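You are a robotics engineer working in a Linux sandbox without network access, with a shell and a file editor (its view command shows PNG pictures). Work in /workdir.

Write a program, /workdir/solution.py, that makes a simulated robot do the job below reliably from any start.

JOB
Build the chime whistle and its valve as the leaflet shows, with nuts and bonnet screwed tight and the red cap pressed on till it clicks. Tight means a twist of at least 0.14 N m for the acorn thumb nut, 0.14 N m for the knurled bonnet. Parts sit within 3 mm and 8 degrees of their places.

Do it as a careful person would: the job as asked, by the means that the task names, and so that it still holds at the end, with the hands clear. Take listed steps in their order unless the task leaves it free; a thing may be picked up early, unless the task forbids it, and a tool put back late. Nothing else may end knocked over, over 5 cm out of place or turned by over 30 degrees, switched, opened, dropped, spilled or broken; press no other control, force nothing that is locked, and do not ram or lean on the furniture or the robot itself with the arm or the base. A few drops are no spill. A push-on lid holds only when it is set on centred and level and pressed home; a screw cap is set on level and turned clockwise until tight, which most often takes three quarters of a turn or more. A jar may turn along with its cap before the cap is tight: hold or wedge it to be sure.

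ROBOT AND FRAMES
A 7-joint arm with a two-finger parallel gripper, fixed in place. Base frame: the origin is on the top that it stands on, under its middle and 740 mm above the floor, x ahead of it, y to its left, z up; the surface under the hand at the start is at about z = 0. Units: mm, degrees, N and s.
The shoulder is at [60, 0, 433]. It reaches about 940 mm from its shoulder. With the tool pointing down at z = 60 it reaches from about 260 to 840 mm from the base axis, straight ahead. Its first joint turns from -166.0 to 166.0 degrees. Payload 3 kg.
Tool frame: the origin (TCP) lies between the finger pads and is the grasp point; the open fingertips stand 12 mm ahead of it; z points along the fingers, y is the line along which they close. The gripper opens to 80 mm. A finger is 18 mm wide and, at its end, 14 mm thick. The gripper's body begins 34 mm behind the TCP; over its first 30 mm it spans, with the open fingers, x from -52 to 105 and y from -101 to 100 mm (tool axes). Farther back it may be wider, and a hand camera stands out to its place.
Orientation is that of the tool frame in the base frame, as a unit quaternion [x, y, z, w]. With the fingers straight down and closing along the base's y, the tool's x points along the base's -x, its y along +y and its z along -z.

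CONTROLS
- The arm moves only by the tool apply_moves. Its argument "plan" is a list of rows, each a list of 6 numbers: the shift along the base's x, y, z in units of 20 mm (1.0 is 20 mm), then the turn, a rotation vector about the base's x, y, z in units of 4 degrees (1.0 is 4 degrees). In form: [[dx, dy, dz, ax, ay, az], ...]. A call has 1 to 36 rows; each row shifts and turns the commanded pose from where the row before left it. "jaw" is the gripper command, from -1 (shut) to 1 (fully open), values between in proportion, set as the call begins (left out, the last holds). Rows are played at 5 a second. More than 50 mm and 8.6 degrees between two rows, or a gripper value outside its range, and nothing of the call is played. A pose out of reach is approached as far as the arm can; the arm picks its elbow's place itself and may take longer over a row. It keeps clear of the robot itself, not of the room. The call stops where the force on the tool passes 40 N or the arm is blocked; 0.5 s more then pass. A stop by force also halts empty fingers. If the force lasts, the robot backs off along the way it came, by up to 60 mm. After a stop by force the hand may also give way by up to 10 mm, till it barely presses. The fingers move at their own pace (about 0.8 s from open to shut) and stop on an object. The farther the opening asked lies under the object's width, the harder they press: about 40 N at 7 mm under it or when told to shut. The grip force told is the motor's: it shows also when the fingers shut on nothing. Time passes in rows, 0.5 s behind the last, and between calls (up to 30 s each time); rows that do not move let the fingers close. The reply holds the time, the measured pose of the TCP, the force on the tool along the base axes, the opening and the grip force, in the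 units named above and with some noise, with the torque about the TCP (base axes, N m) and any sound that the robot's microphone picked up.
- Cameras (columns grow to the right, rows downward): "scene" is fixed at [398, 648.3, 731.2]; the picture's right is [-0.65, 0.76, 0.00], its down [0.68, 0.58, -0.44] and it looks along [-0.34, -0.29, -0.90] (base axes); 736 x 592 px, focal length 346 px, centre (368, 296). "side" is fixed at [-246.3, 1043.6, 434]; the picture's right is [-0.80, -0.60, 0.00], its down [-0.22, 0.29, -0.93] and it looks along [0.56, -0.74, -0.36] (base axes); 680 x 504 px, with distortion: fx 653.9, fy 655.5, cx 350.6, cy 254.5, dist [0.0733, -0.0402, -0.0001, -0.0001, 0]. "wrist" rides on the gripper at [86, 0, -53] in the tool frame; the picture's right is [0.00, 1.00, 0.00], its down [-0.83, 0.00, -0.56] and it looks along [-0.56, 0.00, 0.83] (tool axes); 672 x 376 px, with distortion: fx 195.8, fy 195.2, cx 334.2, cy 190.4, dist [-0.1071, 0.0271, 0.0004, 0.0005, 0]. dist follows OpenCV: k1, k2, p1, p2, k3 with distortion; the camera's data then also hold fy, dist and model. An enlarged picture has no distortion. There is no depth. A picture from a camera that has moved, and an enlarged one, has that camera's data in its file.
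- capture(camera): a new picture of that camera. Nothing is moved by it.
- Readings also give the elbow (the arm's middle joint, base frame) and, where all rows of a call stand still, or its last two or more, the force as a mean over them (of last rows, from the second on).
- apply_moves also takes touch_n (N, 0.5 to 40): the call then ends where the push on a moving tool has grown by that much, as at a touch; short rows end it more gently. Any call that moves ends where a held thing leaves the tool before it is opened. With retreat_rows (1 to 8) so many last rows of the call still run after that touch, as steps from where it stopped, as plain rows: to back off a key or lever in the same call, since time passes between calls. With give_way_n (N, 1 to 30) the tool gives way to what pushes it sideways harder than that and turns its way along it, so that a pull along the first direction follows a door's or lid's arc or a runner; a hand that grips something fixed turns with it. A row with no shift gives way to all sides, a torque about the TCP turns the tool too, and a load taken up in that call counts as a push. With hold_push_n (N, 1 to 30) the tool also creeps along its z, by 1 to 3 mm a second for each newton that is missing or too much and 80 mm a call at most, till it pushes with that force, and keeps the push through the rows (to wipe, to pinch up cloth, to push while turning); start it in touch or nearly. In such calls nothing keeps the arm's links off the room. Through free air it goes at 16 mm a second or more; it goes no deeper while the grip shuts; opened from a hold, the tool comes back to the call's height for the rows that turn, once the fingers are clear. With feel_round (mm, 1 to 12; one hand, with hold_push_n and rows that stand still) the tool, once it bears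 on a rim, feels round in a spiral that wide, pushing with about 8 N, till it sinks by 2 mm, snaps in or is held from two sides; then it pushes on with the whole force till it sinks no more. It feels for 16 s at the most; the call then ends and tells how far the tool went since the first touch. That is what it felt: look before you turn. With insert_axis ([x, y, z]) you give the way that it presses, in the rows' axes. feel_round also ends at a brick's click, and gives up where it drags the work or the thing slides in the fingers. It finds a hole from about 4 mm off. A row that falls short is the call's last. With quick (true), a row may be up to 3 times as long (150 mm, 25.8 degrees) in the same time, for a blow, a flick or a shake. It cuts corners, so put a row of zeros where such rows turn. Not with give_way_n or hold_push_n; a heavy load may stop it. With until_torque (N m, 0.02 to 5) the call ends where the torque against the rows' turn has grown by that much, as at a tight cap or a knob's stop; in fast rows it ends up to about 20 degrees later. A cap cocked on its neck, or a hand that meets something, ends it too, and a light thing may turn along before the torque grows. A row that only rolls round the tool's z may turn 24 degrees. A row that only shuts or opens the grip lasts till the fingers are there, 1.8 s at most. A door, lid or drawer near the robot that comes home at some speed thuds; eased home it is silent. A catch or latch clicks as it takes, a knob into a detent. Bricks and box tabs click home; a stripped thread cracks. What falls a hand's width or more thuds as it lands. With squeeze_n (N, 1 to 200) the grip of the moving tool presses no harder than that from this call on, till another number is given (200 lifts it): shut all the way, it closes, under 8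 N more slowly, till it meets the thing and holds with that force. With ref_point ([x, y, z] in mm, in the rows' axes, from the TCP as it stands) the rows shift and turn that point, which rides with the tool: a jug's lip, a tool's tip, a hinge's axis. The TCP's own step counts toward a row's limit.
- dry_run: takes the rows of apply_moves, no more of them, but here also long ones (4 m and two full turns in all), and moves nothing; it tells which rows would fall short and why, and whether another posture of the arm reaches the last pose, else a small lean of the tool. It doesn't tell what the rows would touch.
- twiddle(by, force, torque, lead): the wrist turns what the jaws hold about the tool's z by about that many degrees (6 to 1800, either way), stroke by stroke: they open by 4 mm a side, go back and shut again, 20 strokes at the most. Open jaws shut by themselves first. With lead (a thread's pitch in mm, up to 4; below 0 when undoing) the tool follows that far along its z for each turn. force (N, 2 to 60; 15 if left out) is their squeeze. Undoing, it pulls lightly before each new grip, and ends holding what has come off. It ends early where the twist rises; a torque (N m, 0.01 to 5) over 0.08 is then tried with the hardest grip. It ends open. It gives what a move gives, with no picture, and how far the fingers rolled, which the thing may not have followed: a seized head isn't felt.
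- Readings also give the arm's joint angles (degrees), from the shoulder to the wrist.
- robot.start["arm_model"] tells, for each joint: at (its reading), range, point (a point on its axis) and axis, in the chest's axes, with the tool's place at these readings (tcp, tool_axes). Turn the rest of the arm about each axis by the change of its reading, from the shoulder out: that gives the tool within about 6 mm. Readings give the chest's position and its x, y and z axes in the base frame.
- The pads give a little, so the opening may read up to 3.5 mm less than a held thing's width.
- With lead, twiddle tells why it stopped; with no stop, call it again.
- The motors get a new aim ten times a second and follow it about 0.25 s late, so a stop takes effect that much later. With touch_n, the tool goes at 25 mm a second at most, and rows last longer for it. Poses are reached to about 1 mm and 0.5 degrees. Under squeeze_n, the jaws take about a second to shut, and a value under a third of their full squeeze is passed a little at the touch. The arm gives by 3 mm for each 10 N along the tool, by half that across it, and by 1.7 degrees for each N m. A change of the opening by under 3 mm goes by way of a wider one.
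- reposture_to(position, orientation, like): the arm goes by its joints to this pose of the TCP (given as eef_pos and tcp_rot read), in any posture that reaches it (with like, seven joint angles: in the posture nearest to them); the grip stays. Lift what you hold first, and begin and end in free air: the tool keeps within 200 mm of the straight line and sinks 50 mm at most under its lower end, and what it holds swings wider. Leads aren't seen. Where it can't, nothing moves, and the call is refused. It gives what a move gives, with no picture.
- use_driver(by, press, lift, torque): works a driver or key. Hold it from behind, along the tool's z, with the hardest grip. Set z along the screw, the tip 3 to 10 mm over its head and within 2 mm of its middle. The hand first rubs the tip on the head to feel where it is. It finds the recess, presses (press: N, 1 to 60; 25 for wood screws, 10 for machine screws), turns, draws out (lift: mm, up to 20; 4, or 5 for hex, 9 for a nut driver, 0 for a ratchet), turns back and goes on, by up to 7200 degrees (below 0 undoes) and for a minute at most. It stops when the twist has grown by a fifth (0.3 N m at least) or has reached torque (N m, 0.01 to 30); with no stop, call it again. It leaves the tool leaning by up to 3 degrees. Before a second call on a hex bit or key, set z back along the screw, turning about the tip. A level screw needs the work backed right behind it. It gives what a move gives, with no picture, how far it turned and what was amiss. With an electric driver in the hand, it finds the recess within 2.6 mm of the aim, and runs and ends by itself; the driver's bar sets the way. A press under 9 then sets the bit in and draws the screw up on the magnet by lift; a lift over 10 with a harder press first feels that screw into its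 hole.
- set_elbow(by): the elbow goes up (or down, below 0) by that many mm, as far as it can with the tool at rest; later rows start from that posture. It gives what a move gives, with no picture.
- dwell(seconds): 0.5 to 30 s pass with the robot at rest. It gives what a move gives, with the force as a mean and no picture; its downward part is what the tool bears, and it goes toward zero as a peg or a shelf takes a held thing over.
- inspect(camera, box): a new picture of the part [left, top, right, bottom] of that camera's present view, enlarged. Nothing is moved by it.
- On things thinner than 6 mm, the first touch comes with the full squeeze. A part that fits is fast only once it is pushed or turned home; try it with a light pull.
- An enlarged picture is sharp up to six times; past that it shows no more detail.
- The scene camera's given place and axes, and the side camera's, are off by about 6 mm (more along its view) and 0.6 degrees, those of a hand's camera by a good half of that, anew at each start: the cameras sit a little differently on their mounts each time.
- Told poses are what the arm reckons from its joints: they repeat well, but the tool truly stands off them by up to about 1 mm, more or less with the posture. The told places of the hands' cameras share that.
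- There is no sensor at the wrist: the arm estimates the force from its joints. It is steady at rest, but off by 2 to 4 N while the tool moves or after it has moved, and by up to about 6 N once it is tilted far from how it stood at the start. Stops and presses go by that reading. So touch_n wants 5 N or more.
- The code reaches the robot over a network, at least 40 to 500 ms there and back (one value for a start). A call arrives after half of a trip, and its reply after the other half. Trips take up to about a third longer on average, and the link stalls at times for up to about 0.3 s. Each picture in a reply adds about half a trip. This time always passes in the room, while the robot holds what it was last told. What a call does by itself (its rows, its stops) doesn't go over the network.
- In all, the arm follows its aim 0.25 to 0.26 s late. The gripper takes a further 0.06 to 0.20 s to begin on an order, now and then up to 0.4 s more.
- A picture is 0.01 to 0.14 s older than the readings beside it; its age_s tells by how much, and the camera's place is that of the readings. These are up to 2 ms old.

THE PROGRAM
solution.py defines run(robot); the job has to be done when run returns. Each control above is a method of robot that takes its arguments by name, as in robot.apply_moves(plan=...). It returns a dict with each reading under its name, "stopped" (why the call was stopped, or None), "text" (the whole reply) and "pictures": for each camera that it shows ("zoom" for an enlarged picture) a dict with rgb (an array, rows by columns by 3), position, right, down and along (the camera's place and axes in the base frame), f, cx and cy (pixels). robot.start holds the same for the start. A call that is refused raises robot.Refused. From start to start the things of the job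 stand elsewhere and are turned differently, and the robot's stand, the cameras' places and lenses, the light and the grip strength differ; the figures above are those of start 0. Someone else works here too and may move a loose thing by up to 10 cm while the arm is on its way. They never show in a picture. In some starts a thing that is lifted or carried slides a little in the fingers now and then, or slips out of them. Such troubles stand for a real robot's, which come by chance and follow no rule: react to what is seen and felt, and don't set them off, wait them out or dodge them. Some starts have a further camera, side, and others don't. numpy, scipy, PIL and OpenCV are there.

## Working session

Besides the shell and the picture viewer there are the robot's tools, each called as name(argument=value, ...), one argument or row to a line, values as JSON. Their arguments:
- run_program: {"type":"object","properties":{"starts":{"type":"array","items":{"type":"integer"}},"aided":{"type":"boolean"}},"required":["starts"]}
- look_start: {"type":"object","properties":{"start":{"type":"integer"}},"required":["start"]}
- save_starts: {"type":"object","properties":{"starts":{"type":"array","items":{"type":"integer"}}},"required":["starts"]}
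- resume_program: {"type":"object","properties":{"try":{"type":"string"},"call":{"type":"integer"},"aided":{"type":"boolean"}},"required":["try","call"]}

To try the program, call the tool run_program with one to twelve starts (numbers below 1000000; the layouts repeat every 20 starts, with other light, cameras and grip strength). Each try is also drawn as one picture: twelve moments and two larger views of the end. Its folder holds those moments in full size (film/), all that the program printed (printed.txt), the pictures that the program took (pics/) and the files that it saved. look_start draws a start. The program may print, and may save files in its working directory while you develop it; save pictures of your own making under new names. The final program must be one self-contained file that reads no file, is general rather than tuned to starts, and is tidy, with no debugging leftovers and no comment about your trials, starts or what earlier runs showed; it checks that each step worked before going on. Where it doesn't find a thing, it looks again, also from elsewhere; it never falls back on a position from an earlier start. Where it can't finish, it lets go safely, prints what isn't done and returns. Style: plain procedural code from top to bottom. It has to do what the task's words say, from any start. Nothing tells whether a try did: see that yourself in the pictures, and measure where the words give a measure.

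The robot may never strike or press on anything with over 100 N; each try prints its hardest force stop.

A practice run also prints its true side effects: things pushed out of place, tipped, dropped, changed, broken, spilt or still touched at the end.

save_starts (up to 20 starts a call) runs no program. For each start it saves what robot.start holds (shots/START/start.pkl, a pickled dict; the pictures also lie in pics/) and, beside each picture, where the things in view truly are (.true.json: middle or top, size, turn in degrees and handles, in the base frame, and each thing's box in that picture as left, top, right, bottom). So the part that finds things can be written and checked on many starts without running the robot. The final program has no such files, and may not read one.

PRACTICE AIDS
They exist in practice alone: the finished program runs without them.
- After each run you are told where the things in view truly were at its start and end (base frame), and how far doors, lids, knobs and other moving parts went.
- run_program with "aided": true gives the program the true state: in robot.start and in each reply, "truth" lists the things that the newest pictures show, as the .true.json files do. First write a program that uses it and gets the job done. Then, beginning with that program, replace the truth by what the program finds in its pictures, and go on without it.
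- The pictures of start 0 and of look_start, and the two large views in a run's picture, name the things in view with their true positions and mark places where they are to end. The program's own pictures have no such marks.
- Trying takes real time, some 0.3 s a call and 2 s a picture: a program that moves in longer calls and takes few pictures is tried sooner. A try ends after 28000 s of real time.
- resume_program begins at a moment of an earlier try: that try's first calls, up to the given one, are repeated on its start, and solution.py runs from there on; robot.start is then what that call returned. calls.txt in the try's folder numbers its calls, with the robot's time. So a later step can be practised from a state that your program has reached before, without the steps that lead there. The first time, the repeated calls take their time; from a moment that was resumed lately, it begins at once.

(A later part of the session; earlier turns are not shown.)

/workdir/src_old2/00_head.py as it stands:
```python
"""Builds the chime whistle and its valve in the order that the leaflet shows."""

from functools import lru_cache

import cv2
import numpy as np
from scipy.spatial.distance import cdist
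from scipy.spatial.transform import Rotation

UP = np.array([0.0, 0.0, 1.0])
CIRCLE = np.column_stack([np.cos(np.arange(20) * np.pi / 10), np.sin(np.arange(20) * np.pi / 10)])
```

```bash
cd /workdir; ls; wc -l src/*.py; cat build.sh; cat src/60_plan.py
```

```text
__pycache__
build.sh
core.py
dev
mont.py
pics
runs
shots
solution.py
src
src_old1
src_old2
start0
    11 src/00_head.py
    58 src/10_shapes.py
    47 src/12_fixtures.py
    19 src/15_hand.py
   105 src/20_geom.py
   219 src/30_camera.py
    30 src/32_colour.py
    37 src/35_models.py
    74 src/40_arm.py
   102 src/42_room.py
    97 src/45_furniture.py
   180 src/47_parts.py
   187 src/50_motion.py
   164 src/55_survey.py
   224 src/60_plan.py
   176 src/65_take.py
   121 src/70_fit.py
    90 src/80_screw.py
    82 src/90_run.py
  2023 total
cd /workdir; for f in src/*.py; do cat $f; echo; echo; done | cat -s | python3 -c "
import sys,re
t=sys.stdin.read().rstrip()+'\n'
t=re.sub(r'\n+(def |# -{20})',r'\n\n\n\1',t)
t=re.sub(r'(# -{20}[^\n]*)\n+',r'\1\n\n',t)
t=re.sub(r'(\n    [^\n]*)\n\n([A-Z_]+ = )',r'\1\n\n\n\2',t)
print(t,end='')" > core.py
# ---------------------------------------------------------------- planning grasps

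STANDING_LEANS = (0, 10, -12, 20, -20, 27, -27, 34, -33, 41, 48, 60)
UPTURNED_LEANS = (154, 157, 161, 168, 180, -136, -145)


def crowding(clearance):
    return 3 * np.exp(-clearance / 2.5)


def hold_of(name, lean, grip, ahead):
    """A part in the tool frame, gripped at a height up its axis that lies ahead mm in front of the TCP."""
    axis = tool_frame(0, lean)[2]
    return dict(name=name, axis=axis, foot=ahead * UP - grip[0] * axis, width=grip[1], pivot=ahead * UP)


def lean_of(hold):
    return np.degrees(np.arctan2(hold['axis'][0], -hold['axis'][2]))


def fits_hand(hold):
    boxes = hand_model(int(np.ceil(hold['width'])))[0]
    gaps = box_distance(surface(hold)[:, None], boxes[:, 0], boxes[:, 1]).min(0)
    return gaps[:2].min() > -0.4 and gaps[2:].min() > 1.5


def upright_frame(hold, azimuth):
    """The tool's orientation that makes a held part stand upright, the camera towards azimuth."""
    R = tool_frame(azimuth, lean_of(hold))
    return spin(np.degrees(np.cross(R @ hold['axis'], UP))) @ R


def hidden_by_hand(view, hold, points):
    p, R, _ = view['tool']
    hidden = behind_hand(view, points)
    return hidden if hold is None else hidden | behind_part(SHAPES[hold['name']], p + R @ hold['foot'], R @ hold['axis'], points, view['p'])


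def viewpoint(cell, room, hold, R, step):
    """A place near a step's seat from which the wrist camera sees it past the fingers and the held part."""
    tip = placed(cell['manifold'], step['over'])
    around = tip + corners((-7, -7, -min(10, step['bare'])), (7, 7, 0))
    forwards, above = unit(np.cross(UP, R[:, 1])), tip - R @ hold['foot']
    for up, back in ((22, 0), (22, 18), (38, 0), (25, 40), (50, 20), (30, 65), (60, 45), (25, -30), (50, -40), (80, 0), (90, 50), (90, -50)):
        p = above + up * UP - back * forwards
        view = dict(camera_at(cell, p, R), tool=(p, R, hold['width']))
        if in_picture(view, project(view, around), 25).all() and not hidden_by_hand(view, hold, around).any():
            load = p + surface(hold) @ R.T
            ray = tip + np.arange(25, 120, 6)[:, None] * unit(view['p'] - tip)
            if min(hand_clearance(room, p, R, 40), cdist(np.vstack([load[::3], ray]), room[1]).min(), block_distance(room, load).min()) > 8:
                return [above + up * UP, p]
    return None


def plan_placing(cell, room, hold, step):
    """The best way to bring a held part down on its seat, or None."""
    opening = hold['width'] + 8
    tip = placed(cell['manifold'], step['over'])
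    drops = np.arange(0, step['drop'] + 1, 2)
    stud = hold['foot'] + (step['over'][2] - step['home'] - np.add.outer(drops, np.arange(0, 60, 2)))[..., None] * hold['axis']
    palm = hand_model(int(np.ceil(opening)))[0][6:]
    drops = drops[box_distance(stud[:, :, None], palm[:, 0], palm[:, 1]).min((1, 2)) > 3][:6]
    ways = {}
    for k in range(24):
        azimuth = cell['manifold'][2] + 15 * k - 5
        R = upright_frame(hold, azimuth)
        home = tip * [1, 1, 0] + step['home'] * UP - R @ hold['foot']
        for drop in drops:
            if hand_clearance(room, home + drop * UP, R, opening) > (0.5 if drop == drops[-1] else 2.5):
                clearance = min(hand_clearance(room, home + (drop + up) * UP, R, opening) for up in (0, 15, 35, 60))
                found = clearance > 0.5 and posture_for(room, home + drop * UP, R, cell['joints'])
                if found:
                    cost = found[1] + crowding(clearance) + drop / 40 + tried_before(cell, home, R)
                    ways[k] = dict(cost=cost, azimuth=azimuth, drop=drop, R=R, home=home, found=found)
                break
    if 'tight' in step:
        for k, way in ways.items():
            clockwise = next(n for n in range(1, 10) if n == 9 or (k - n) % 24 not in ways)
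            way['cost'] += 0.3 * (9 - min(clockwise, (LIMITS[6, 1] - way['found'][0][6]) / 15))
    best = None
    for way in sorted(ways.values(), key=lambda way: way['cost']):
        if best and best['cost'] < way['cost'] + 0.5:
            break
        places = viewpoint(cell, room, hold, way['R'], step)
        found = places and posture_for(room, way['home'] + way['drop'] * UP, way['R'], cell['joints'], onward=places)
        high = found and raised(dict(cell, held=hold, opening=hold['width']), room, places[1], way['R'], found[0], 170)
        if high and (best is None or way['cost'] + found[1] - way['found'][1] < best['cost']):
            best = dict(way, cost=way['cost'] + found[1] - way['found'][1], view=places[1], high=high)
    return best


def tried_before(cell, p, R):
    """A cost for doing again what has not worked."""
    return sum(2.0 for q, S in cell['tried'] if np.linalg.norm(p - q) < 25 and np.trace(R.T @ S) > 2.75)


def grasps(part, makeshift):
    """The ways to take hold of a part, the handiest first: cost, key, hold and the tool's orientation.
    Makeshift ones, from end to end, will do for moving it only."""
    name, shape, tilt = part['name'], SHAPES[part['name']], angle_between(part['axis'], UP)
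    lying = turn(2, heading(part['axis'])) @ turn(1, tilt)
    leans = STANDING_LEANS if tilt < 8 else UPTURNED_LEANS if tilt > 160 else range(-72, 130, 8)
    found = []
    for lean in leans:
        frames = lying @ tool_frame(np.arange(0, 360, 15), lean)
        slant, roll = np.degrees(np.arccos(-frames[:, 2, 2].clip(-1, 1))), np.degrees(np.arcsin(np.abs(frames[:, 2, 1]).clip(0, 1)))
        usable = (slant < 66) & (roll < 35)
        for rank, grip in enumerate(shape['grips']):
            for ahead in (0, 3, 6, 8):
                hold = hold_of(name, lean, grip, ahead)
                if usable.any() and fits_hand(hold):
                    cost = abs(lean) / (25 if lean > 0 else 15) + (slant / 35) ** 2 + (roll / 18) ** 2 + 0.4 * rank + (ahead / 7) ** 2
                    cost += 0.15 * abs(lean - 154) * (tilt > 160 and lean > 0)
                    found += [(c, (lean, grip, ahead), hold, R) for c, R in zip(cost[usable], frames[usable])]
    if makeshift and abs(tilt - 90) < 12 and shape['height'] < 62:
        for side in (90, -90):
            for R in lying @ turn(1, -90) @ tool_frame(side, np.array([0, 12, -12, 24, -24, 33, 42, 50])):
                for ahead in (0, 4, 8):
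                    axis = part['axis'] @ R
                    hold = dict(name=name, axis=axis, foot=ahead * UP - axis * shape['height'] / 2, width=shape['height'], pivot=ahead * UP)
                    found += [(7 + 3 * R[2, 2] + (ahead / 7) ** 2 + 3 * (shape['kind'] == 'bell'), 'ends', hold, R)] * int(fits_hand(hold))
    return sorted(found, key=lambda grasp: grasp[0])


def plan_pick(cell, part, step, pegs=True):
    """The best grasp of a loose part, or None. With a step, the grasp also lets it be put on its seat."""
    room = room_of(cell, part, pegs)
    best, placings = None, {}
    for base, key, hold, R in grasps(part, step is None):
        if best and base > 0.4 * best['cost'] + 0.6 * best['base'] - 0.2:
            break
        if key in placings and placings[key] is None:
            continue
        p = part['foot'] - R @ hold['foot']
        way = unit(UP - R[:, 2]) if R[2, 2] > -0.9 else UP
        for spare in (16, 8):
            clearance = hand_clearance(room, p, R, hold['width'] + spare)
            if clearance > 3:
                break
        cost = base + crowding(clearance) + (16 - spare) / 16 + tried_before(cell, p, R)
        if clearance < 0.6 or (best and cost > best['cost']):
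            continue
        if min(hand_clearance(room, p + d * way, R, hold['width'] + spare) for d in (12, 30, HOVER)) < 0.6:
            continue
        high = posture_for(room, p, R, cell['joints'], onward=[p + HOVER * way])
        if not high:
            continue
        ray = np.linspace(middle(part), p + HOVER * way + R @ cell['mount'][0], 16)[2:]
        cost += high[1] + 2 * ramp(min(cdist(ray, room[1]).min(), block_distance(room, ray).min() + 6), 16, 4)
        way_out = not (best and cost > best['cost']) and freed(dict(cell, held=hold, opening=hold['width']), room, p + HOVER * way, R, high[0], 110)
        if not way_out:
            continue
        cost += 2 * (way_out[0] is None)
        if key not in placings:
            placings[key] = plan_placing(cell, room, hold, step) if step else dict(cost=0)
        if placings[key] and (best is None or cost + placings[key]['cost'] < best['cost']):
            best = dict(cost=cost + placings[key]['cost'], base=base, hold=hold, key=key, p=p, R=R, way=way, opening=hold['width'] + spare, posture=high[0])
    return best or (plan_pick(cell, part, step, False) if pegs and ground_under(cell, middle(part)) > 0 else None)


def plan_setting_down(cell, tilt):
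    """Where and how to put the held part down on free ground, its axis at tilt from upright; or None."""
    hold, room = cell['held'], room_of(cell)
    spots = MAP[::5, ::5][cv2.erode(cell['table'], disc(49))[::5, ::5] > 0]
    spots = np.array([np.append(spot, ground_under(cell, np.append(spot, 0))) for spot in spots[np.abs(np.linalg.norm(spots - SHOULDER[:2], axis=1) - 470) < 170]])
    free = np.minimum(cdist(spots[:, :2], room[1][::3, :2]).min(1), block_distance(room, spots + 70 * UP) + 60 * (block_distance(room, spots + 70 * UP) > 58))
    for board in cell['boards']:
        free = np.minimum(free, 2 * np.abs(box_distance(relative(board, spots)[:, :2], *BOARD[:, :2])))
    tool_tilt = min(((lean_of(hold) + side * tilt + 180) % 360 - 180 for side in (1, -1)), key=lambda angle: abs(angle - 12))
    tool_tilt *= abs(hold['axis'][1]) < 0.7
    ways = []
    for spot in spots[np.argsort(np.linalg.norm(spots - cell['p'], axis=1) / 8 - np.minimum(free, 110))[:12]]:
        for azimuth in range(0, 360, 30):
            R = tool_frame(azimuth, tool_tilt)
            p = resting(hold['name'], spot, R @ hold['axis'], spot[2])['foot'] - R @ hold['foot']
            fall = next((up for up in range(0, 30, 2) if hand_clearance(room, p + up * UP, R, hold['width'] + 10) > 0.6), None)
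            high = fall is not None and posture_for(room, p + fall * UP, R, cell['joints'], onward=[p + (fall + HOVER) * UP])
            if high:
                ways.append(dict(cost=high[1] + fall / 2 + tried_before(cell, p, R), p=p + fall * UP, R=R, posture=high[0], spot=spot))
        if len(ways) > 5:
            break
    return min(ways, key=lambda way: way['cost'], default=None)


def swung(p, R, centre, angle):
    """A tool pose turned clockwise about the vertical line through a centre."""
    return centre + turn(2, -angle) @ (p - centre), turn(2, -angle) @ R


def turning_room(room, p, R, centre, opening, posture, way):
    """How far the hand can turn about a vertical line, clockwise (way 1) or back (-1), and its posture then."""
    for angle in range(5, 330, 5):
        q, S = swung(p, R, centre, way * angle)
        after = posture + np.eye(7)[6] * 5 * way if R[2, 2] < -0.9995 else posture_after(room, posture, q, S)
        if after is None or not LIMITS[6, 0] + 6 < after[6] < LIMITS[6, 1] - 6 or hand_clearance(room, q, S, opening) < 2:
            break
        posture = after
    return angle - 5, posture


def plan_strokes(cell, step):
    """The hand's pose at the start of the longest screwing stroke that there is room for, or None."""
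    room, opening, best = room_of(cell), SHAPES[step['name']]['grips'][0][1] + 7, None
    for tilt in (0, -8, -13, -18, 15, 30):
        for height in step['grip']:
            centre = placed(cell['manifold'], step['over'] * [1, 1, 0] + (step['tight'] + height) * UP)
            for azimuth in (heading(centre - SHOULDER) + 180, cell['manifold'][2], cell['manifold'][2] + 180):
                R = tool_frame(azimuth, tilt)
                p = centre - 6 * UP - 6 * R[:, 2]
                high = hand_clearance(room, p, R, opening) > 2 and posture_for(room, p, R, cell['joints'], onward=[p + 50 * UP])
                low = posture_after(room, high[0], p, R) if high else None
                if low is None:
                    continue
                (ahead, _), (back, posture) = (turning_room(room, p, R, centre, opening, low, way) for way in (1, -1))
                p, R = swung(p, R, centre, -back)
                worth = (ahead + back) * (1 - abs(tilt) / 80) * (1 - (height - step['grip'][0]) / 50) / (1 + tried_before(cell, p, R) / 10)
                posture = posture_after(room, posture, p + 50 * UP, R)
                if posture is not None and (best is None or worth > best['worth']):
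                    best = dict(worth=worth, span=ahead + back, pose=(p, R), centre=centre, posture=posture, opening=opening)
                if best and best['worth'] > 240:
                    return best
        if best and best['span'] > 90:
            break
    return best
```

```bash
cd /workdir; cat src/00_head.py src/10_shapes.py src/12_fixtures.py src/15_hand.py src/20_geom.py
```

```text
"""Builds the chime whistle and its valve in the order that the leaflet shows."""

from functools import lru_cache, reduce

import cv2
import numpy as np
from scipy.spatial.distance import cdist
from scipy.spatial.transform import Rotation

UP = np.array([0.0, 0.0, 1.0])
CIRCLE = np.column_stack([np.cos(np.arange(20) * np.pi / 10), np.sin(np.arange(20) * np.pi / 10)])
# ---------------------------------------------------------------- the kit

def turned(profile, pieces, colour, filled=0.9, crisp=1.0, sway=0.7, **more):
    """A lathe-turned part. The profile runs (radius, height) from the foot up the outside and back
    down the inside; pieces are the height ranges in which the outside is convex."""
    profile = np.array(profile, float)
    along = np.roll(profile, -1, 0) - profile
    normal = np.column_stack([along[:, 1], -along[:, 0]]) / np.linalg.norm(along, axis=1)[:, None]
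    radius, height = profile.max(0)
    solid = np.zeros((int(height * 10) + 3, int(radius * 10) + 3), np.uint8)
    cv2.fillPoly(solid, [np.rint(profile * 10 + [0, 1]).astype(np.int32)], 1)
    solid = cv2.erode(solid, np.ones((3, 3), np.uint8))
    outside = profile[:np.flatnonzero(profile[:, 1] == height)[0] + 1]
    rings = []
    for low, high, widest in pieces:
        ring = outside[(outside[:, 1] >= low) & (outside[:, 1] <= high) & (outside[:, 0] <= widest)]
        rings.append(np.vstack([np.column_stack([r * CIRCLE, np.full(len(CIRCLE), h)]) for r, h in ring]))
    sharp = (normal * np.roll(normal, 1, 0)).sum(1) < 0.8
    skin = [a + (b - a) * share for a, b in zip(outside, outside[1:])
            for share in np.linspace(0, 1, int(np.linalg.norm(b - a) / 6) + 1, endpoint=False)] + [outside[-1]]
    skin = np.array([(r * x, r * y, h) for r, h in skin for x, y in CIRCLE[::1 if r > 7 else 2]])
    return dict(profile=profile, normal=normal, sharp=sharp & (profile[:, 0] > 0.5), solid=solid, rings=rings, skin=skin,
                radius=radius, height=height, colour=colour, filled=filled, crisp=crisp, sway=sway, **more)


def chamber(r):
    profile = [(3.5, 0), (8, 0), (8, 2), (4 + 0.52 * r, 6.6), (r, 11.5), (r, 21), (r - 2, 21), (r - 2, 12), (3.5, 12)]
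    return turned(profile, [(0, 21, r)], 'brass', kind='chamber', grips=[(h, 2 * r) for h in (16.5, 13, 9)],
                  rest=93 - np.degrees(np.arctan2(r - 8, 11.5)), sway=6)


def spindle(r, h):
    profile = [(3.5, 0), (6.5, 0), (6.5, 6.5), (r, 6.5), (r, 9.5), (6.5, 9.5), (6.5, h), (3.5, h)]
    return turned(profile, [(0, h, 6.5), (6.5, 9.5, r)], 'brass', kind='spindle', grips=[(h - 12, 13), (h - 24, 13)],
                  rest=90 + np.degrees(np.arctan2(r - 6.5, h - 9.5)))


def bell(r, h):
    profile = [(r - 1.5, 0), (r, 0), (r, h - 7.5), (r + 0.4, h - 6.5), (r - 0.2, h - 5.5), (r - 0.3, h - 3), (r - 1.3, h - 1.2),
               (r - 3, h - 0.3), (r - 5, h), (3.5, h), (3.5, h - 3), (r - 1.5, h - 3)]
    return turned(profile, [(0, h, r + 1)], 'brass', kind='bell', grips=[(z, 2 * r) for z in (h - 15, h - 24, 14)], rest=90)


SHAPES = {
    'small chamber': chamber(13), 'middle chamber': chamber(16), 'large chamber': chamber(19),
    'small spindle': spindle(10.5, 57), 'middle spindle': spindle(13.5, 70), 'large spindle': spindle(16.5, 84),
    'small bell': bell(13, 45), 'middle bell': bell(16, 58), 'large bell': bell(19, 72),
    'nut': turned([(3.3, 0), (10.1, 0), (10.1, 10), (9, 11), (5.5, 11), (3.6, 13), (5.2, 14.8), (6, 17), (5.6, 19.5),
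                   (3.8, 22.3), (0.6, 25), (0, 25), (0, 10), (3.3, 10)],
                  [(0, 11, 11), (13, 25, 7)], 'brass', kind='nut', grips=[(6, 20.2), (8, 20.2), (10.3, 20.2)], rest=117, sway=3),
    'spring': turned([(4.5, 0), (5.75, 0), (5.75, 30), (4.5, 30)], [(0, 30, 6)], 'steel', 0.7, kind='spring', grips=[(24, 11.5)], rest=90),
    'plunger': turned([(0, 0), (3, 0), (4, 1), (4, 9), (6.3, 9), (6.3, 18), (3, 18), (3, 43.5), (2.5, 44), (0, 44)],
                      [(0, 9, 4), (9, 18, 7), (18, 44, 3)], 'steel', 0.35, 0.72, kind='plunger', grips=[(33, 6), (14, 12.4)], rest=97),
    'bonnet': turned([(9.2, 0), (13, 0), (13, 30), (10.5, 33), (3.5, 33), (3.5, 24), (9.2, 24)],
                     [(0, 33, 13)], 'brass', kind='bonnet', grips=[(25, 26), (29, 26), (12, 26)], rest=90),
    'cap': turned([(3, 0), (11, 0), (11, 11), (10, 13), (7, 14.5), (0.1, 15), (0, 15), (0, 9), (3, 9)],
                  [(0, 15, 11)], 'red', kind='cap', grips=[(7, 22), (10, 22), (4, 22)], rest=90, sway=6),
}
SIZES = ('small', 'middle', 'large')
STUDS = {'small': (-92.0, 0, 113.0), 'middle': (-36.0, 0, 126.4), 'large': (26.0, 0, 140.0)}
VALVE = np.array([92.0, 0, 64.0])
PLATE = np.array([(-124.5, -44.6, 0), (124.5, 44.6, 11.7)])
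BAR = np.array([(-111.8, -13.2, 11.7), (109.3, 13.2, 31.8)])
FITTINGS = [(turned([(0, 0), (3, 0), (3, z - 34), (1.6, z - 32), (0, z - 32)], [(0, z, 3)], 'steel'), np.array([x, 0, 32.0]))
            for x, _, z in STUDS.values()]
FITTINGS.append((turned([(0, 0), (12, 0), (12, 24.5), (9, 24.5), (9, 31), (8, 32), (6.7, 32), (6.7, 12), (0, 12)],
                        [(0, 24.5, 12), (24.5, 32, 9)], 'copper'), VALVE - 32 * UP))
STAND = np.array([(-220, -135, 55), (155, 225, 102)], float)
BOARD = np.array([(-150, -110, 0), (150, 110, 10)], float)
PEGS = np.array([(x, y) for x in (-100, 100) for y in (-72, 0, 72)] + [(0, -55), (0, 55)], float)
LEAFLET = np.array([(0, -205, 0), (0, 205, 306)], float)
LEAFLET_LEAN = 27.0
EASEL = np.array([(60, -211, 0), (220, 211, 120)], float)
WALL = 220.0
MAP_STEP = 5.0
MAP = np.dstack(np.meshgrid(np.arange(-500, 1000, MAP_STEP), np.arange(-950, 950, MAP_STEP)))


def step(title, name, onto, bare, entry, inside, home, drop=0.0, push=12, **more):
    """A step of the leaflet. The part goes onto something of which the top bare mm can be seen. Entry,
    inside and home are heights of its foot: as it meets that, as it is surely on, and as it sits.
    It is pushed on with up to push N and may be let go up to drop mm short of home."""
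    over = onto[1] + onto[0]['height'] * UP
    return dict(title=title, name=name, onto=onto, over=over, bare=bare, entry=entry, inside=inside, home=home, drop=drop, push=push, **more)


def leaflet_steps():
    studs = [(size, stud, STUDS[size][2]) for size, stud in zip(SIZES, FITTINGS)]
    steps = [step(f'{size} chamber', f'{size} chamber', stud, 20, tip, tip - 8, 31.8, 66) for size, stud, tip in studs]
    steps += [step(f'{size} spindle', f'{size} spindle', stud, 20, tip, tip - 8, 44.2, 20) for size, stud, tip in studs]
    for size, stud, tip in studs:
        entry = tip + 3 - SHAPES[f'{size} bell']['height']
        steps.append(step(f'{size} bell', f'{size} bell', stud, 10, entry, entry - 5, 61.0, 2))
    for size, stud, tip in studs:
        tight = 61.0 + SHAPES[f'{size} bell']['height']
        steps.append(step(f'nut on the {size} bell', 'nut', stud, 6, tip, tip + 2, tip - 1.5, tight=tight, grip=(15,)))
    spring, plunger = SHAPES['spring'], SHAPES['plunger']
    return steps + [
        step('spring', 'spring', FITTINGS[3], 8, 64, 59, 44, 10),
        step('plunger', 'plunger', (spring, VALVE - 20 * UP), 6, 74, 70, 65.5),
        step('bonnet', 'bonnet', (plunger, VALVE + 2 * UP), 18, 86, 62.7, 60.3, tight=56.5, grip=(27, 30, 33, 35, 37)),
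        step('red cap', 'cap', (plunger, VALVE + 2 * UP), 14, 110, 105, 101.5, push=18)]


STEPS = leaflet_steps()
EDGE_CONTRAST = 0.012
HOVER = 65.0
FINE_SPANS = (1.5, 1, 0.7, 0.5, 0.3, 0.25)
SQUEEZE = {'nut': 28, 'bonnet': 24}
COLOURS = {'brass': (7, 61), 'red': (7, 33), 'steel': (3, 23)}  # the least and the greatest width of a part's patch
TILE = (174, 35, 494, 215)
SURE, DOUBTFUL = 0.55, 0.25


def hand_boxes(opening):
    """The hand as boxes in the tool frame: fingers first, then body, camera and wrist."""
    gap = opening / 2
    boxes = []
    for x, inner, outer, back, front in ((9, 0, 14, -10, 12), (10, 7, 21, -22, -10), (10.5, 12, 26.5, -34, -22)):
        boxes += [((-x, gap + inner, back), (x, gap + outer, front)), ((-x, -gap - outer, back), (x, -gap - inner, front))]
    boxes += [((-21, -102, -70), (21, 102, -34)), ((-32, -104, -128), (32, 104, -62)), ((-53, -18, -88), (-20, 18, -41)),
              ((72, -15, -90), (113, 15, -46)), ((30, -7, -102), (80, 7, -66)), ((-46, -46, -260), (46, 46, -104)),
              ((-72, -90, -150), (72, 0, -104))]
    return np.array(boxes, float)
# ---------------------------------------------------------------- geometry

def unit(v):
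    v = np.asarray(v, float)
    return v / np.maximum(np.linalg.norm(v, axis=-1, keepdims=True), 1e-9)


def turn(axis, degrees):
    """Rotation matrices about the x, y or z axis (0, 1 or 2)."""
    a = np.radians(np.asarray(degrees, float))
    i, j = (axis + 1) % 3, (axis + 2) % 3
    m = np.zeros(a.shape + (3, 3))
    m[..., axis, axis] = 1
    m[..., i, i] = m[..., j, j] = np.cos(a)
    m[..., j, i] = np.sin(a)
    m[..., i, j] = -np.sin(a)
    return m


def spin(vector):
    """The rotation matrix of a rotation vector given in degrees."""
    return cv2.Rodrigues(np.radians(np.array(vector, float)))[0]


def spin_of(matrix):
    return np.degrees(cv2.Rodrigues(matrix)[0].ravel())


def angle_between(a, b):
    return np.degrees(np.arccos(np.clip(np.dot(unit(a), unit(b)), -1, 1)))


def heading(v):
    return np.degrees(np.arctan2(v[1], v[0]))


def pointing(azimuth, tilt):
    """The unit vector that leans from upright by tilt, towards azimuth."""
    return turn(2, azimuth) @ turn(1, tilt) @ UP


def frame_about(axis, towards=(1.0, 0.013, 0.007)):
    first = unit(towards - np.dot(towards, axis) * axis)
    return np.column_stack([first, np.cross(axis, first), axis])


def tool_frame(azimuth, tilt=0.0):
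    """The tool pointing down with its camera towards azimuth; a positive tilt raises the camera."""
    return turn(2, azimuth) @ turn(1, -np.asarray(tilt, float)) @ np.diag([1.0, -1.0, -1.0])


def placed(pose, points):
    """Points given in the frame of a level thing at pose (x, y, yaw), in the base frame."""
    return np.asarray(points, float) @ turn(2, pose[2]).T + [pose[0], pose[1], 0]


def relative(pose, points):
    return (np.asarray(points, float) - [pose[0], pose[1], 0]) @ turn(2, pose[2])


def corners(low, high):
    return np.array([[x, y, z] for x in (low[0], high[0]) for y in (low[1], high[1]) for z in (low[2], high[2])], float)


def box_distance(points, low, high):
    """Signed distance of points from an axis-parallel box."""
    beyond = [np.abs(points[..., k] - (low[..., k] + high[..., k]) / 2) - (high[..., k] - low[..., k]) / 2 for k in range(points.shape[-1])]
    return np.sqrt(sum(np.maximum(d, 0) ** 2 for d in beyond)) + np.minimum(reduce(np.maximum, beyond), 0)


def crosses_box(points, eye, low, high):
    """Whether the line of sight from each point to the eye passes through an axis-parallel box."""
    way = eye - points
    way = np.where(np.abs(way) < 1e-9, 1e-9, way)
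    a, b = (low - points) / way, (high - points) / way
    return np.maximum(np.minimum(a, b).max(-1), 0) < np.minimum(np.maximum(a, b).min(-1), 1)


def box_edges(low, high, step, eye=None):
    """Points along a box's edges and their directions; with an eye, only those that it can see."""
    points, tangents = [np.zeros((0, 3))], [np.zeros((0, 3))]
    for k in range(3):
        i, j = (k + 1) % 3, (k + 2) % 3
        count = max(1, int((high[k] - low[k]) / step))
        for a, b in ((low, low), (low, high), (high, low), (high, high)):
            if eye is None or any(eye[n] < low[n] if side is low else eye[n] > high[n] for n, side in ((i, a), (j, b))):
                line = np.zeros((count, 3))
                line[:, k], line[:, i], line[:, j] = low[k] + (np.arange(count) + 0.5) / count * (high[k] - low[k]), a[i], b[j]
                points.append(line)
                tangents.append(np.tile(np.eye(3)[k], (count, 1)))
    return np.vstack(points), np.vstack(tangents)


def behind_part(shape, foot, axis, points, eye):
    """Whether a turned part, taken as a stack of cylinders, hides points from the eye."""
    frame = frame_about(axis)
    start, way = (points - foot) @ frame, (eye - points) @ frame
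    way[:, 2] += 1e-6
    nearest = -(start[:, :2] * way[:, :2]).sum(1) / np.maximum((way[:, :2] ** 2).sum(1), 1e-9)
    hidden = np.zeros(len(points), bool)
    for ring in shape['rings']:
        ends = np.sort((np.array([[ring[:, 2].min()], [ring[:, 2].max()]]) - start[:, 2]) / way[:, 2], 0).clip(0, 1)
        closest = start[:, :2] + np.clip(nearest, *ends)[:, None] * way[:, :2]
        hidden |= (ends[1] > ends[0]) & (np.linalg.norm(closest, axis=1) < ring[:, 0].max() + 0.3)
    return hidden
```

```bash
cd /workdir; cat src/40_arm.py src/42_room.py src/50_motion.py
```

```text
# ---------------------------------------------------------------- the arm and the room around it

SHOULDER = np.array([60.0, 0.0, 433.0])
LIMITS = np.array([[-161, 161], [-97, 97], [-161, 161], [8, 171.5], [-161, 161], [-30, 177], [-205, 115]], float)
SENSES = np.array([1, 1, 1, -1, 1, -1, 1])
LINKS = np.array([(0, 0, 0), (0, 0, -90), (0, 316, 90), (82.5, 0, 90), (-82.5, 384, -90), (0, 0, 90), (88, 0, 90)])
FLANGE = 207.0
TUCKED = np.array([0, -25, 0, 145, 0, 60, 0.0])
SWIVELS = 90 * np.linspace(-1, 1, 91) * np.abs(np.linspace(-1, 1, 91)) ** 1.2
ARM_BALLS = np.array([(2, 0, 0, -70, 65), (2, 82, 40, 0, 65), (3, 0, 0, 40, 65), (4, 0, 0, -240, 62), (4, 0, 35, -165, 55),
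                      (4, 0, 80, -85, 42), (4, 0, 70, 0, 62), (5, 0, 0, 0, 58), (5, 88, 35, 0, 56), (5, 88, -25, 0, 52)])



def forward(joints):
    """Origins and axes of the seven links and of the tool, for rows of joint readings."""
    turns = turn(0, LINKS[:, 2]) @ turn(2, np.asarray(joints, float) * SENSES + [0, 0, 0, 0, 0, 180, 180])
    p, R, points, frames = SHOULDER, np.eye(3), [], []
    for k, (a, d, _) in enumerate(LINKS):
        p, R = p + a * R[..., 0], R @ turns[..., k, :, :]
        p = p + d * R[..., 2]
        points.append(p)
        frames.append(R)
    return np.stack(points + [p + FLANGE * R[..., 2]], -2), np.stack(frames + [R], -3)


def track(posture, p, R):
    """The postures that the arm passes on a straight move to a tool pose; None if a joint would meet its stop."""
    origins, frames = forward(posture)
    start, start_R = origins[-1], frames[-1]
    low, high = np.minimum(LIMITS[:, 0], posture) - 0.8, np.maximum(LIMITS[:, 1], posture) + 0.8
    twist, postures = spin_of(R @ start_R.T), []
    count = int(max(np.linalg.norm(p - start) / 11, np.linalg.norm(twist) / 4)) + 1
    for share in np.minimum(np.arange(1, count + 2) / count, 1):
        axes = frames[:7, :, 2] * SENSES[:, None]
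        jacobian = np.vstack([np.cross(axes, origins[-1] - origins[:7]).T, 300 * axes.T])
        error = np.append(start + share * (p - start) - origins[-1], 300 * np.radians(spin_of(spin(share * twist) @ start_R @ frames[-1].T)))
        change = np.degrees(jacobian.T @ np.linalg.solve(jacobian @ jacobian.T + np.eye(6), error))
        posture = posture + change
        if np.abs(change).max() > 13 or np.any((posture < low) | (posture > high)):
            return None
        origins, frames = forward(posture)
        postures.append(posture)
    return np.array(postures)


def inverse(p, R):
    """The postures that reach a tool pose, for a range of angles of the last joint."""
    last = (np.append(SWIVELS, SWIVELS + 180) - heading(R.T @ (p - SHOULDER)) + 225) % 360 - 225
    R6 = R @ turn(2, -(last + 180)) @ turn(0, -90)
    wrist = p - FLANGE * R[:, 2] - 88 * R6[..., 0]
    back = np.einsum('nji,nj->ni', R6, SHOULDER - wrist)
    upper, lower = np.hypot(316, 82.5), np.hypot(384, 82.5)
    with np.errstate(invalid='ignore'):
        inner = np.arccos((upper ** 2 + lower ** 2 - (back ** 2).sum(1)) / (2 * upper * lower))
        q4 = inner - np.arctan2(82.5, 316) - np.arctan2(82.5, 384) - np.pi
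        across = 82.5 - 82.5 * np.cos(q4) - 316 * np.sin(q4)
        along = -384 + 82.5 * np.sin(q4) - 316 * np.cos(q4)
        spread = np.arccos(along / np.hypot(back[:, 0], back[:, 1]))
    found = []
    for side in (1, -1):
        q6 = np.arctan2(back[:, 0], back[:, 1]) + side * spread
        R5 = R6 @ turn(2, -np.degrees(q6)) @ turn(0, -90)
        local = np.einsum('nji,nj->ni', R5, SHOULDER - wrist)
        q5 = np.arctan2(-local[:, 1] * np.sign(across), local[:, 0] * np.sign(across))
        R3 = R5 @ turn(2, -np.degrees(q5)) @ turn(0, 90) @ turn(2, -np.degrees(q4)) @ turn(0, -90)
        for flip in (1, -1):
            q1 = np.arctan2(flip * R3[:, 1, 2], flip * R3[:, 0, 2])
            q2 = flip * np.arccos(np.clip(R3[:, 2, 2], -1, 1))
            q3 = np.arctan2(flip * R3[:, 2, 1], -flip * R3[:, 2, 0])
            q = np.degrees(np.stack([q1, q2, q3, -q4, q5, np.pi - q6], 1))
            found.append(np.column_stack([(q + 180) % 360 - 180, last]))
    found = np.vstack(found)
    return found[np.all((found > LIMITS[:, 0]) & (found < LIMITS[:, 1]), 1)]
def surface(part):
    """Points on the outside of a part, in the frame that its foot and axis are given in."""
    return part['foot'] + SHAPES[part['name']]['skin'] @ frame_about(part['axis']).T


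def middle(part):
    return part['foot'] + part['axis'] * SHAPES[part['name']]['height'] / 2


def room_of(cell, without=None, pegs=True):
    """What the robot must keep off: big things as blocks, small things as points."""
    blocks = [(np.zeros(3), np.eye(3), np.array([(-3000, -3000, -500), (3000, 3000, 0.3)])), (np.zeros(3), np.eye(3), STAND)]
    points = [np.zeros((0, 3))] + [surface(part) for part in cell['loose'] if part is not without]
    if cell['wall'] is not None:
        blocks.append((placed(cell['wall'], np.zeros(3)), turn(2, cell['wall'][2]), np.array([(-12, -3000, 0), (3000, 3000, 3000)])))
    if cell['leaflet'] is not None:
        origin, R = placed(cell['leaflet'], np.zeros(3)), turn(2, cell['leaflet'][2])
        blocks.append((origin, R @ turn(1, LEAFLET_LEAN), LEAFLET + [(-6, -6, 0), (60, 6, 8)]))
        blocks.append((origin, R, EASEL))
    for board in cell['boards']:
        blocks.append((placed(board, np.zeros(3)), turn(2, board[2]), BOARD))
        points += [placed(board, [(x + dx, y + dy, z) for x, y in PEGS for dx, dy in 4 * CIRCLE[::5] for z in (16, 23, 30)])] * pegs
    if cell['manifold'] is not None:
        pose = cell['manifold']
        blocks += [(placed(pose, np.zeros(3)), turn(2, pose[2]), box) for box in (PLATE, BAR + [(0, 0, 0), (17, 0, 0)])]
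        points += [placed(pose, foot + shape['skin']) for shape, foot in FITTINGS]
        points += [placed(pose, surface(part)) for part in cell['built']]
    return [np.array(column, float) for column in zip(*blocks)], np.vstack(points)


def block_distance(room, points):
    origins, frames, boxes = room[0]
    return box_distance((points - origins[:, None]) @ frames, boxes[:, :1], boxes[:, 1:]).min(0)


@lru_cache(maxsize=None)
def hand_model(opening):
    """The hand's boxes, with a margin on all but the fingers, and points along their edges."""
    boxes = hand_boxes(opening)
    boxes[6:] += [[-1.5], [1.5]]
    points = [box_edges(low, high, step=6 if k < 6 else 22)[0] for k, (low, high) in enumerate(boxes)]
    return boxes, np.vstack(points + [corners(low, high) for low, high in boxes])


def hand_clearance(room, p, R, opening):
    """How far the hand stays from the room and from the robot's own column, up to 25 mm."""
    boxes, skin = hand_model(int(np.ceil(opening)))
    skin = p + skin @ R.T
    origins, frames, blocks = room[0]
    close = box_distance(((p - 120 * R[:, 2] - origins)[:, None] @ frames)[:, 0], blocks[:, 0], blocks[:, 1]) < 185
    gaps = [block_distance([(origins[close], frames[close], blocks[close])], skin).min()] if close.any() else []
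    gaps.append(np.maximum(np.hypot(skin[:, 0] - SHOULDER[0], skin[:, 1]) - 85, skin[:, 2] - 520).min())
    near = room[1] @ R - p @ R
    near = near[(near[:, 2] < 35) & (near[:, 0] > -80) & (near[:, 0] < 135) & (np.abs(near[:, 1]) < 125)]
    return min(*gaps, box_distance(near, boxes[:, :1], boxes[:, 1:]).min(initial=25))


def arm_clearance(room, postures):
    """How far the arm above the hand stays from the room, for rows of joint readings."""
    origins, frames = forward(postures)
    link = ARM_BALLS[:, 0]
    balls = origins[:, link] + np.einsum('nbij,bj->nbi', frames[:, link], ARM_BALLS[:, 1:4])
    gap = block_distance(room, balls.reshape(-1, 3)).reshape(balls.shape[:2])
    gap[:, 6:] = np.minimum(gap, np.maximum(np.linalg.norm((balls - SHOULDER)[..., :2], axis=2) - 85, balls[..., 2] - 520))[:, 6:]
    low = balls[..., 2] < 260
    if low.any() and len(room[1]):
        gap[low] = np.minimum(gap[low], np.linalg.norm(balls[low][:, None] - room[1][::7], axis=2).min(1))
    return (gap - ARM_BALLS[:, 4]).min(1) - 8


def strain(postures):
    """How awkward postures are: twisted, near a joint's stop or nearly stretched out."""
    slack = np.minimum(postures - LIMITS[:, 0], LIMITS[:, 1] - postures)
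    return (np.abs(postures[:, 2]) / 40 + np.abs(postures[:, 4]) / 70 + ((np.maximum(8 - slack, 0) / 5.5) ** 2).sum(1)
            + (np.maximum(48 - postures[:, 3], 0) / 7) ** 2 + np.maximum(np.abs(postures[:, 0]) - 115, 0) / 10)


def posture_after(room, posture, p, R):
    """The posture that a straight move ends in; None if the arm cannot make it or does not stay clear."""
    postures = track(posture, p, R)
    return None if postures is None or arm_clearance(room, postures[::-4]).min() < 0 else postures[-1]


def posture_for(room, p, R, near, weight=0.002, onward=()):
    """The easiest posture that keeps the arm clear, and its cost; or None. With places onward, the tool
    must be able to go on to them in straight moves, and the posture given is that at the last of them."""
    postures = inverse(p, R)
    if len(postures) == 0 or len(onward) and len(inverse(onward[-1], R)) == 0:
        return None
    cost = strain(postures) + weight * np.abs(postures - near).sum(1)
    for _ in range(7):
        first, least = postures[cost.argmin()], cost.min()
        posture = first if arm_clearance(room, first[None])[0] > 0 else None
        for place in onward:
            posture = posture if posture is None else posture_after(room, posture, place, R)
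        if posture is not None:
            return posture, least + max(0, np.diff(strain(np.array([first, posture])))[0]) / 2
        other = np.abs(postures - first).max(1) > 18
        postures, cost = postures[other], cost[other]
        if len(cost) == 0:
            break
    return None
# ---------------------------------------------------------------- moving and looking

class Trouble(Exception):
    """A step did not go as planned."""


class NoWay(Trouble):
    """No way was found for a move, and nothing has moved."""


def note(cell, reply):
    cell['p'], cell['R'] = np.array(reply['eef_pos'], float), Rotation.from_quat(reply['tcp_rot']).as_matrix()
    cell['joints'], cell['opening'] = np.array(reply['joint angles'], float), reply['opening']
    cell['aim'], cell['gripping'] = (cell['p'], cell['R']), reply['grasp_force'] > 5


def send(cell, control, **arguments):
    """Calls a control, takes its readings in, and notices when a held part has gone."""
    reply = getattr(cell['robot'], control)(**arguments)
    cell['clicked'] |= any(sound in str(reply.get('heard')) for sound in ('snap', 'click'))
    if 'eef_pos' in reply:
        note(cell, reply)
        hold = cell['held']
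        if hold is not None and cell['opening'] < 1.5:
            cell['held'], cell['lost'] = None, (hold['name'], cell['p'])
            raise Trouble(f"the {hold['name']} slipped out of the fingers")
        if hold is not None and not hold.get('unsure') and abs(cell['opening'] - hold['gap']) > 2.5:
            hold['unsure'] = True
            raise Trouble(f"the {hold['name']} has shifted in the fingers")
    return reply


def slide(cell, p, R=None, speed=120.0, rest=1, **options):
    """Moves the tool along a straight line, at about speed mm/s, and lets it come to rest."""
    start, start_R = cell['aim']
    R = start_R if R is None else R
    shift, twist = p - start, spin_of(R @ start_R.T)
    count = int(np.clip(np.ceil(max(np.linalg.norm(shift) * 5 / speed, np.linalg.norm(twist) / 8)), 1, 36 - rest))
    row = np.concatenate([shift / 20, twist / 4]) / count
    reply = send(cell, 'apply_moves', plan=[row.tolist()] * count + [[0.0] * 6] * rest, **options)
    if not reply['stopped'] and np.linalg.norm(cell['p'] - p) < 5:
        cell['aim'] = p, R
    elif "row's line" in (reply['stopped'] or ''):
        cell['aim'] = start + unit(shift) * np.dot(cell['p'] - start, unit(shift)), R
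    return reply


def go(cell, p, R=None, speed=120.0, **options):
    """A straight move through free air that has to arrive."""
    reply = slide(cell, p, R, speed, **options)
    if reply['stopped'] or np.linalg.norm(cell['p'] - p) > 3:
        raise Trouble(f"a move fell short ({reply['stopped']})")


def set_jaws(cell, opening, **options):
    return slide(cell, *cell['aim'], rest=0, jaw=float(np.clip(opening / 40 - 1, -1, 1)), **options)


def carried(cell, p, R):
    return np.zeros((0, 3)) if cell['held'] is None else p + surface(cell['held']) @ R.T


def lowest(cell, p, R):
    """The height of the lowest point of the hand and of what it holds."""
    return np.vstack([p + hand_model(80)[1] @ R.T, carried(cell, p, R)])[:, 2].min()


def pose_is_clear(cell, room, p, R, margin):
    load = carried(cell, p, R)[::5]
    if len(load) and min(block_distance(room, load).min(), cdist(load, room[1][::3]).min(initial=99)) < margin:
        return False
    return hand_clearance(room, p, R, cell['opening']) > margin


def sweep_is_clear(cell, room, first, last, floor=100, margin=14):
    """Whether the hand stays above a floor, and all stays clear, as the joints go from one posture to another."""
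    postures = np.linspace(first, last, int(np.abs(last - first).max() / min(5, margin / 2)) + 3)
    origins, frames = forward(postures)
    return arm_clearance(room, postures).min() > 0 and all(
        lowest(cell, p, R) > floor and pose_is_clear(cell, room, p, R, margin) for p, R in zip(origins[1:, -1], frames[1:, -1]))


def raised(cell, room, p, R, posture, height):
    """A place in the open from which nothing of the hand hangs below height, reached from p on a free line,
    and the posture there; or None."""
    rise = height - lowest(cell, p, R)
    if rise < 10 and pose_is_clear(cell, room, p, R, 16):
        return p, posture
    inward = heading(SHOULDER - p)
    for slant, side in [(0, 0)] + [(slant, side) for slant in (22, 48) for side in (180, 0, 120, -120, 60, -60)]:
        top = p + max(rise, 40) * pointing(inward + side, slant) / np.cos(np.radians(slant))
        after = posture_after(room, posture, top, R) if pose_is_clear(cell, room, top, R, 16) else None
        if after is not None and after[3] > 28 and all(pose_is_clear(cell, room, q, R, 0) for q in np.linspace(p, top, 6)[1:]):
            return top, after
    return None


def freed(cell, room, p, R, posture, height):
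    """As raised, but where no straight line will do, gives no place and a posture to go to by the joints."""
    found = raised(cell, room, p, R, posture, height)
    if found is None and pose_is_clear(cell, room, p, R, 6):
        others = posture + np.random.default_rng(0).normal(size=(2000, 7)) * [22, 14, 22, 12, 25, 18, 25]
        others = others[np.all((others > LIMITS[:, 0]) & (others < LIMITS[:, 1]), 1)]
        places, frames = (column[:, -1] for column in forward(others))
        up = places[:, 2] + (hand_model(80)[1] @ frames[:, 2].T).min(0) > height + 15
        for k in np.flatnonzero(up)[np.argsort(np.linalg.norm(others[up] - posture, axis=1))[:30]]:
            if (lowest(cell, places[k], frames[k]) > height and pose_is_clear(cell, room, places[k], frames[k], 16)
                    and sweep_is_clear(cell, room, posture, others[k], lowest(cell, p, R) - 3, 6)):
                return None, others[k]
    return found


def swing(cell, posture):
    """Goes to a posture by the joints, in stretches that stay close to the way that was checked."""
    first = cell['joints']
    done, stretch = 0.0, 1 / max(1, np.ceil(np.max(np.abs(posture - first) / [65, 50, 70, 50, 90, 70, 200])))
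    while done < 0.999:
        like = first + min(done + stretch, 1) * (posture - first)
        origins, frames = forward(like)
        try:
            reply = send(cell, 'reposture_to', position=origins[-1].tolist(), like=like.tolist(),
                         orientation=Rotation.from_matrix(frames[-1]).as_quat().tolist())
        except cell['robot'].Refused:
            if stretch * np.abs(posture - first).max() > 12:
                stretch /= 2
                continue
            reply = slide(cell, origins[-1], frames[-1], rest=0)
        if reply['stopped']:
            raise Trouble(f"the arm was stopped ({reply['stopped']})")
        done, cell['aim'] = done + stretch, (origins[-1], frames[-1])


def route(cell, room, p, R, posture):
    """A way by the joints from a place above the hand to one above a pose: both places and the postures on it."""
    for lifted in (raised, freed):
        starts, ends = ([found for height in (110, 180, 250, 330) if (found := lifted(cell, room, *pose, height))]
                        for pose in ((cell['p'], cell['R'], cell['joints']), (p, R, posture)))
        for shares in ((), (0.5,), (0.1, 0.9), (0, 1)):
            for k in range(max(len(starts), len(ends)) if starts and ends else 0):
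                (start, first), (end, last) = starts[min(k, len(starts) - 1)], ends[min(k, len(ends) - 1)]
                stops = [first] + [TUCKED + (first + share * (last - first)) * [1, 0, 0, 0, 0, 0, 1] for share in shares] + [last]
                if all(sweep_is_clear(cell, room, a, b) for a, b in zip(stops, stops[1:])):
                    return start, end, stops[start is not None:] + [posture] * (end is None)
    raise NoWay('no free way there')


def travel(cell, p, R, posture, rest=2, opening=None):
    """Goes up, across above everything, and down to a pose in free air, setting the fingers at the last."""
    room = room_of(cell)
    jaws = {} if opening is None else dict(jaw=opening / 40 - 1)
    if np.trace(R.T @ cell['R']) > 2.9 and np.linalg.norm(p - cell['p']) < 120:
        after = posture_after(room, cell['joints'], p, R)
        if after is not None and np.abs(posture - after).max() < 12 and all(
                pose_is_clear(cell, room, q, R, 8) for q in np.linspace(cell['p'], p, 6)[1:]):
            return go(cell, p, R, speed=160, rest=2, **jaws)
    start, end, stops = route(cell, room, p, R, posture)
    if start is not None and np.linalg.norm(start - cell['p']) > 5:
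        slide(cell, start, speed=160, rest=0)
    for stop in stops:
        swing(cell, stop)
    if rest or end is not None and np.linalg.norm(end - p) > 5:
        go(cell, p, R, speed=160, rest=rest, **jaws)


def camera_at(cell, p, R):
    """The wrist camera as it would stand with the tool at a pose."""
    offset, axes = cell['mount']
    return correct(dict(cell['lens'], told_p=p + R @ offset, told_R=axes @ R.T, tool=(p, R, cell['opening'])), cell['error'])


def photograph(cell, box=None):
    if box is None:
        view = as_view(send(cell, 'capture', camera='wrist')['pictures']['wrist'])
    else:
        view = as_view(send(cell, 'inspect', camera='wrist', box=[int(round(v)) for v in box])['pictures']['zoom'])
    offset, axes = cell['mount']
    R = view['told_R'].T @ axes
    view['tool'] = (view['told_p'] - R @ offset, R, cell['opening'])
    return correct(view, cell['error'])


def look_at(cell, points, pad):
    """An enlarged picture from the wrist of the points and pad mm around them."""
    pixels = project(camera_at(cell, cell['p'], cell['R']), (points[:, None] + pad * np.vstack([np.eye(3), -np.eye(3)])).reshape(-1, 3))
    size = np.array(cell['lens']['rgb'].shape[1::-1])
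    low = np.clip(pixels.min(0), 0, size - 40)
    return photograph(cell, [*low, *np.clip(pixels.max(0), low + 40, size)])
```

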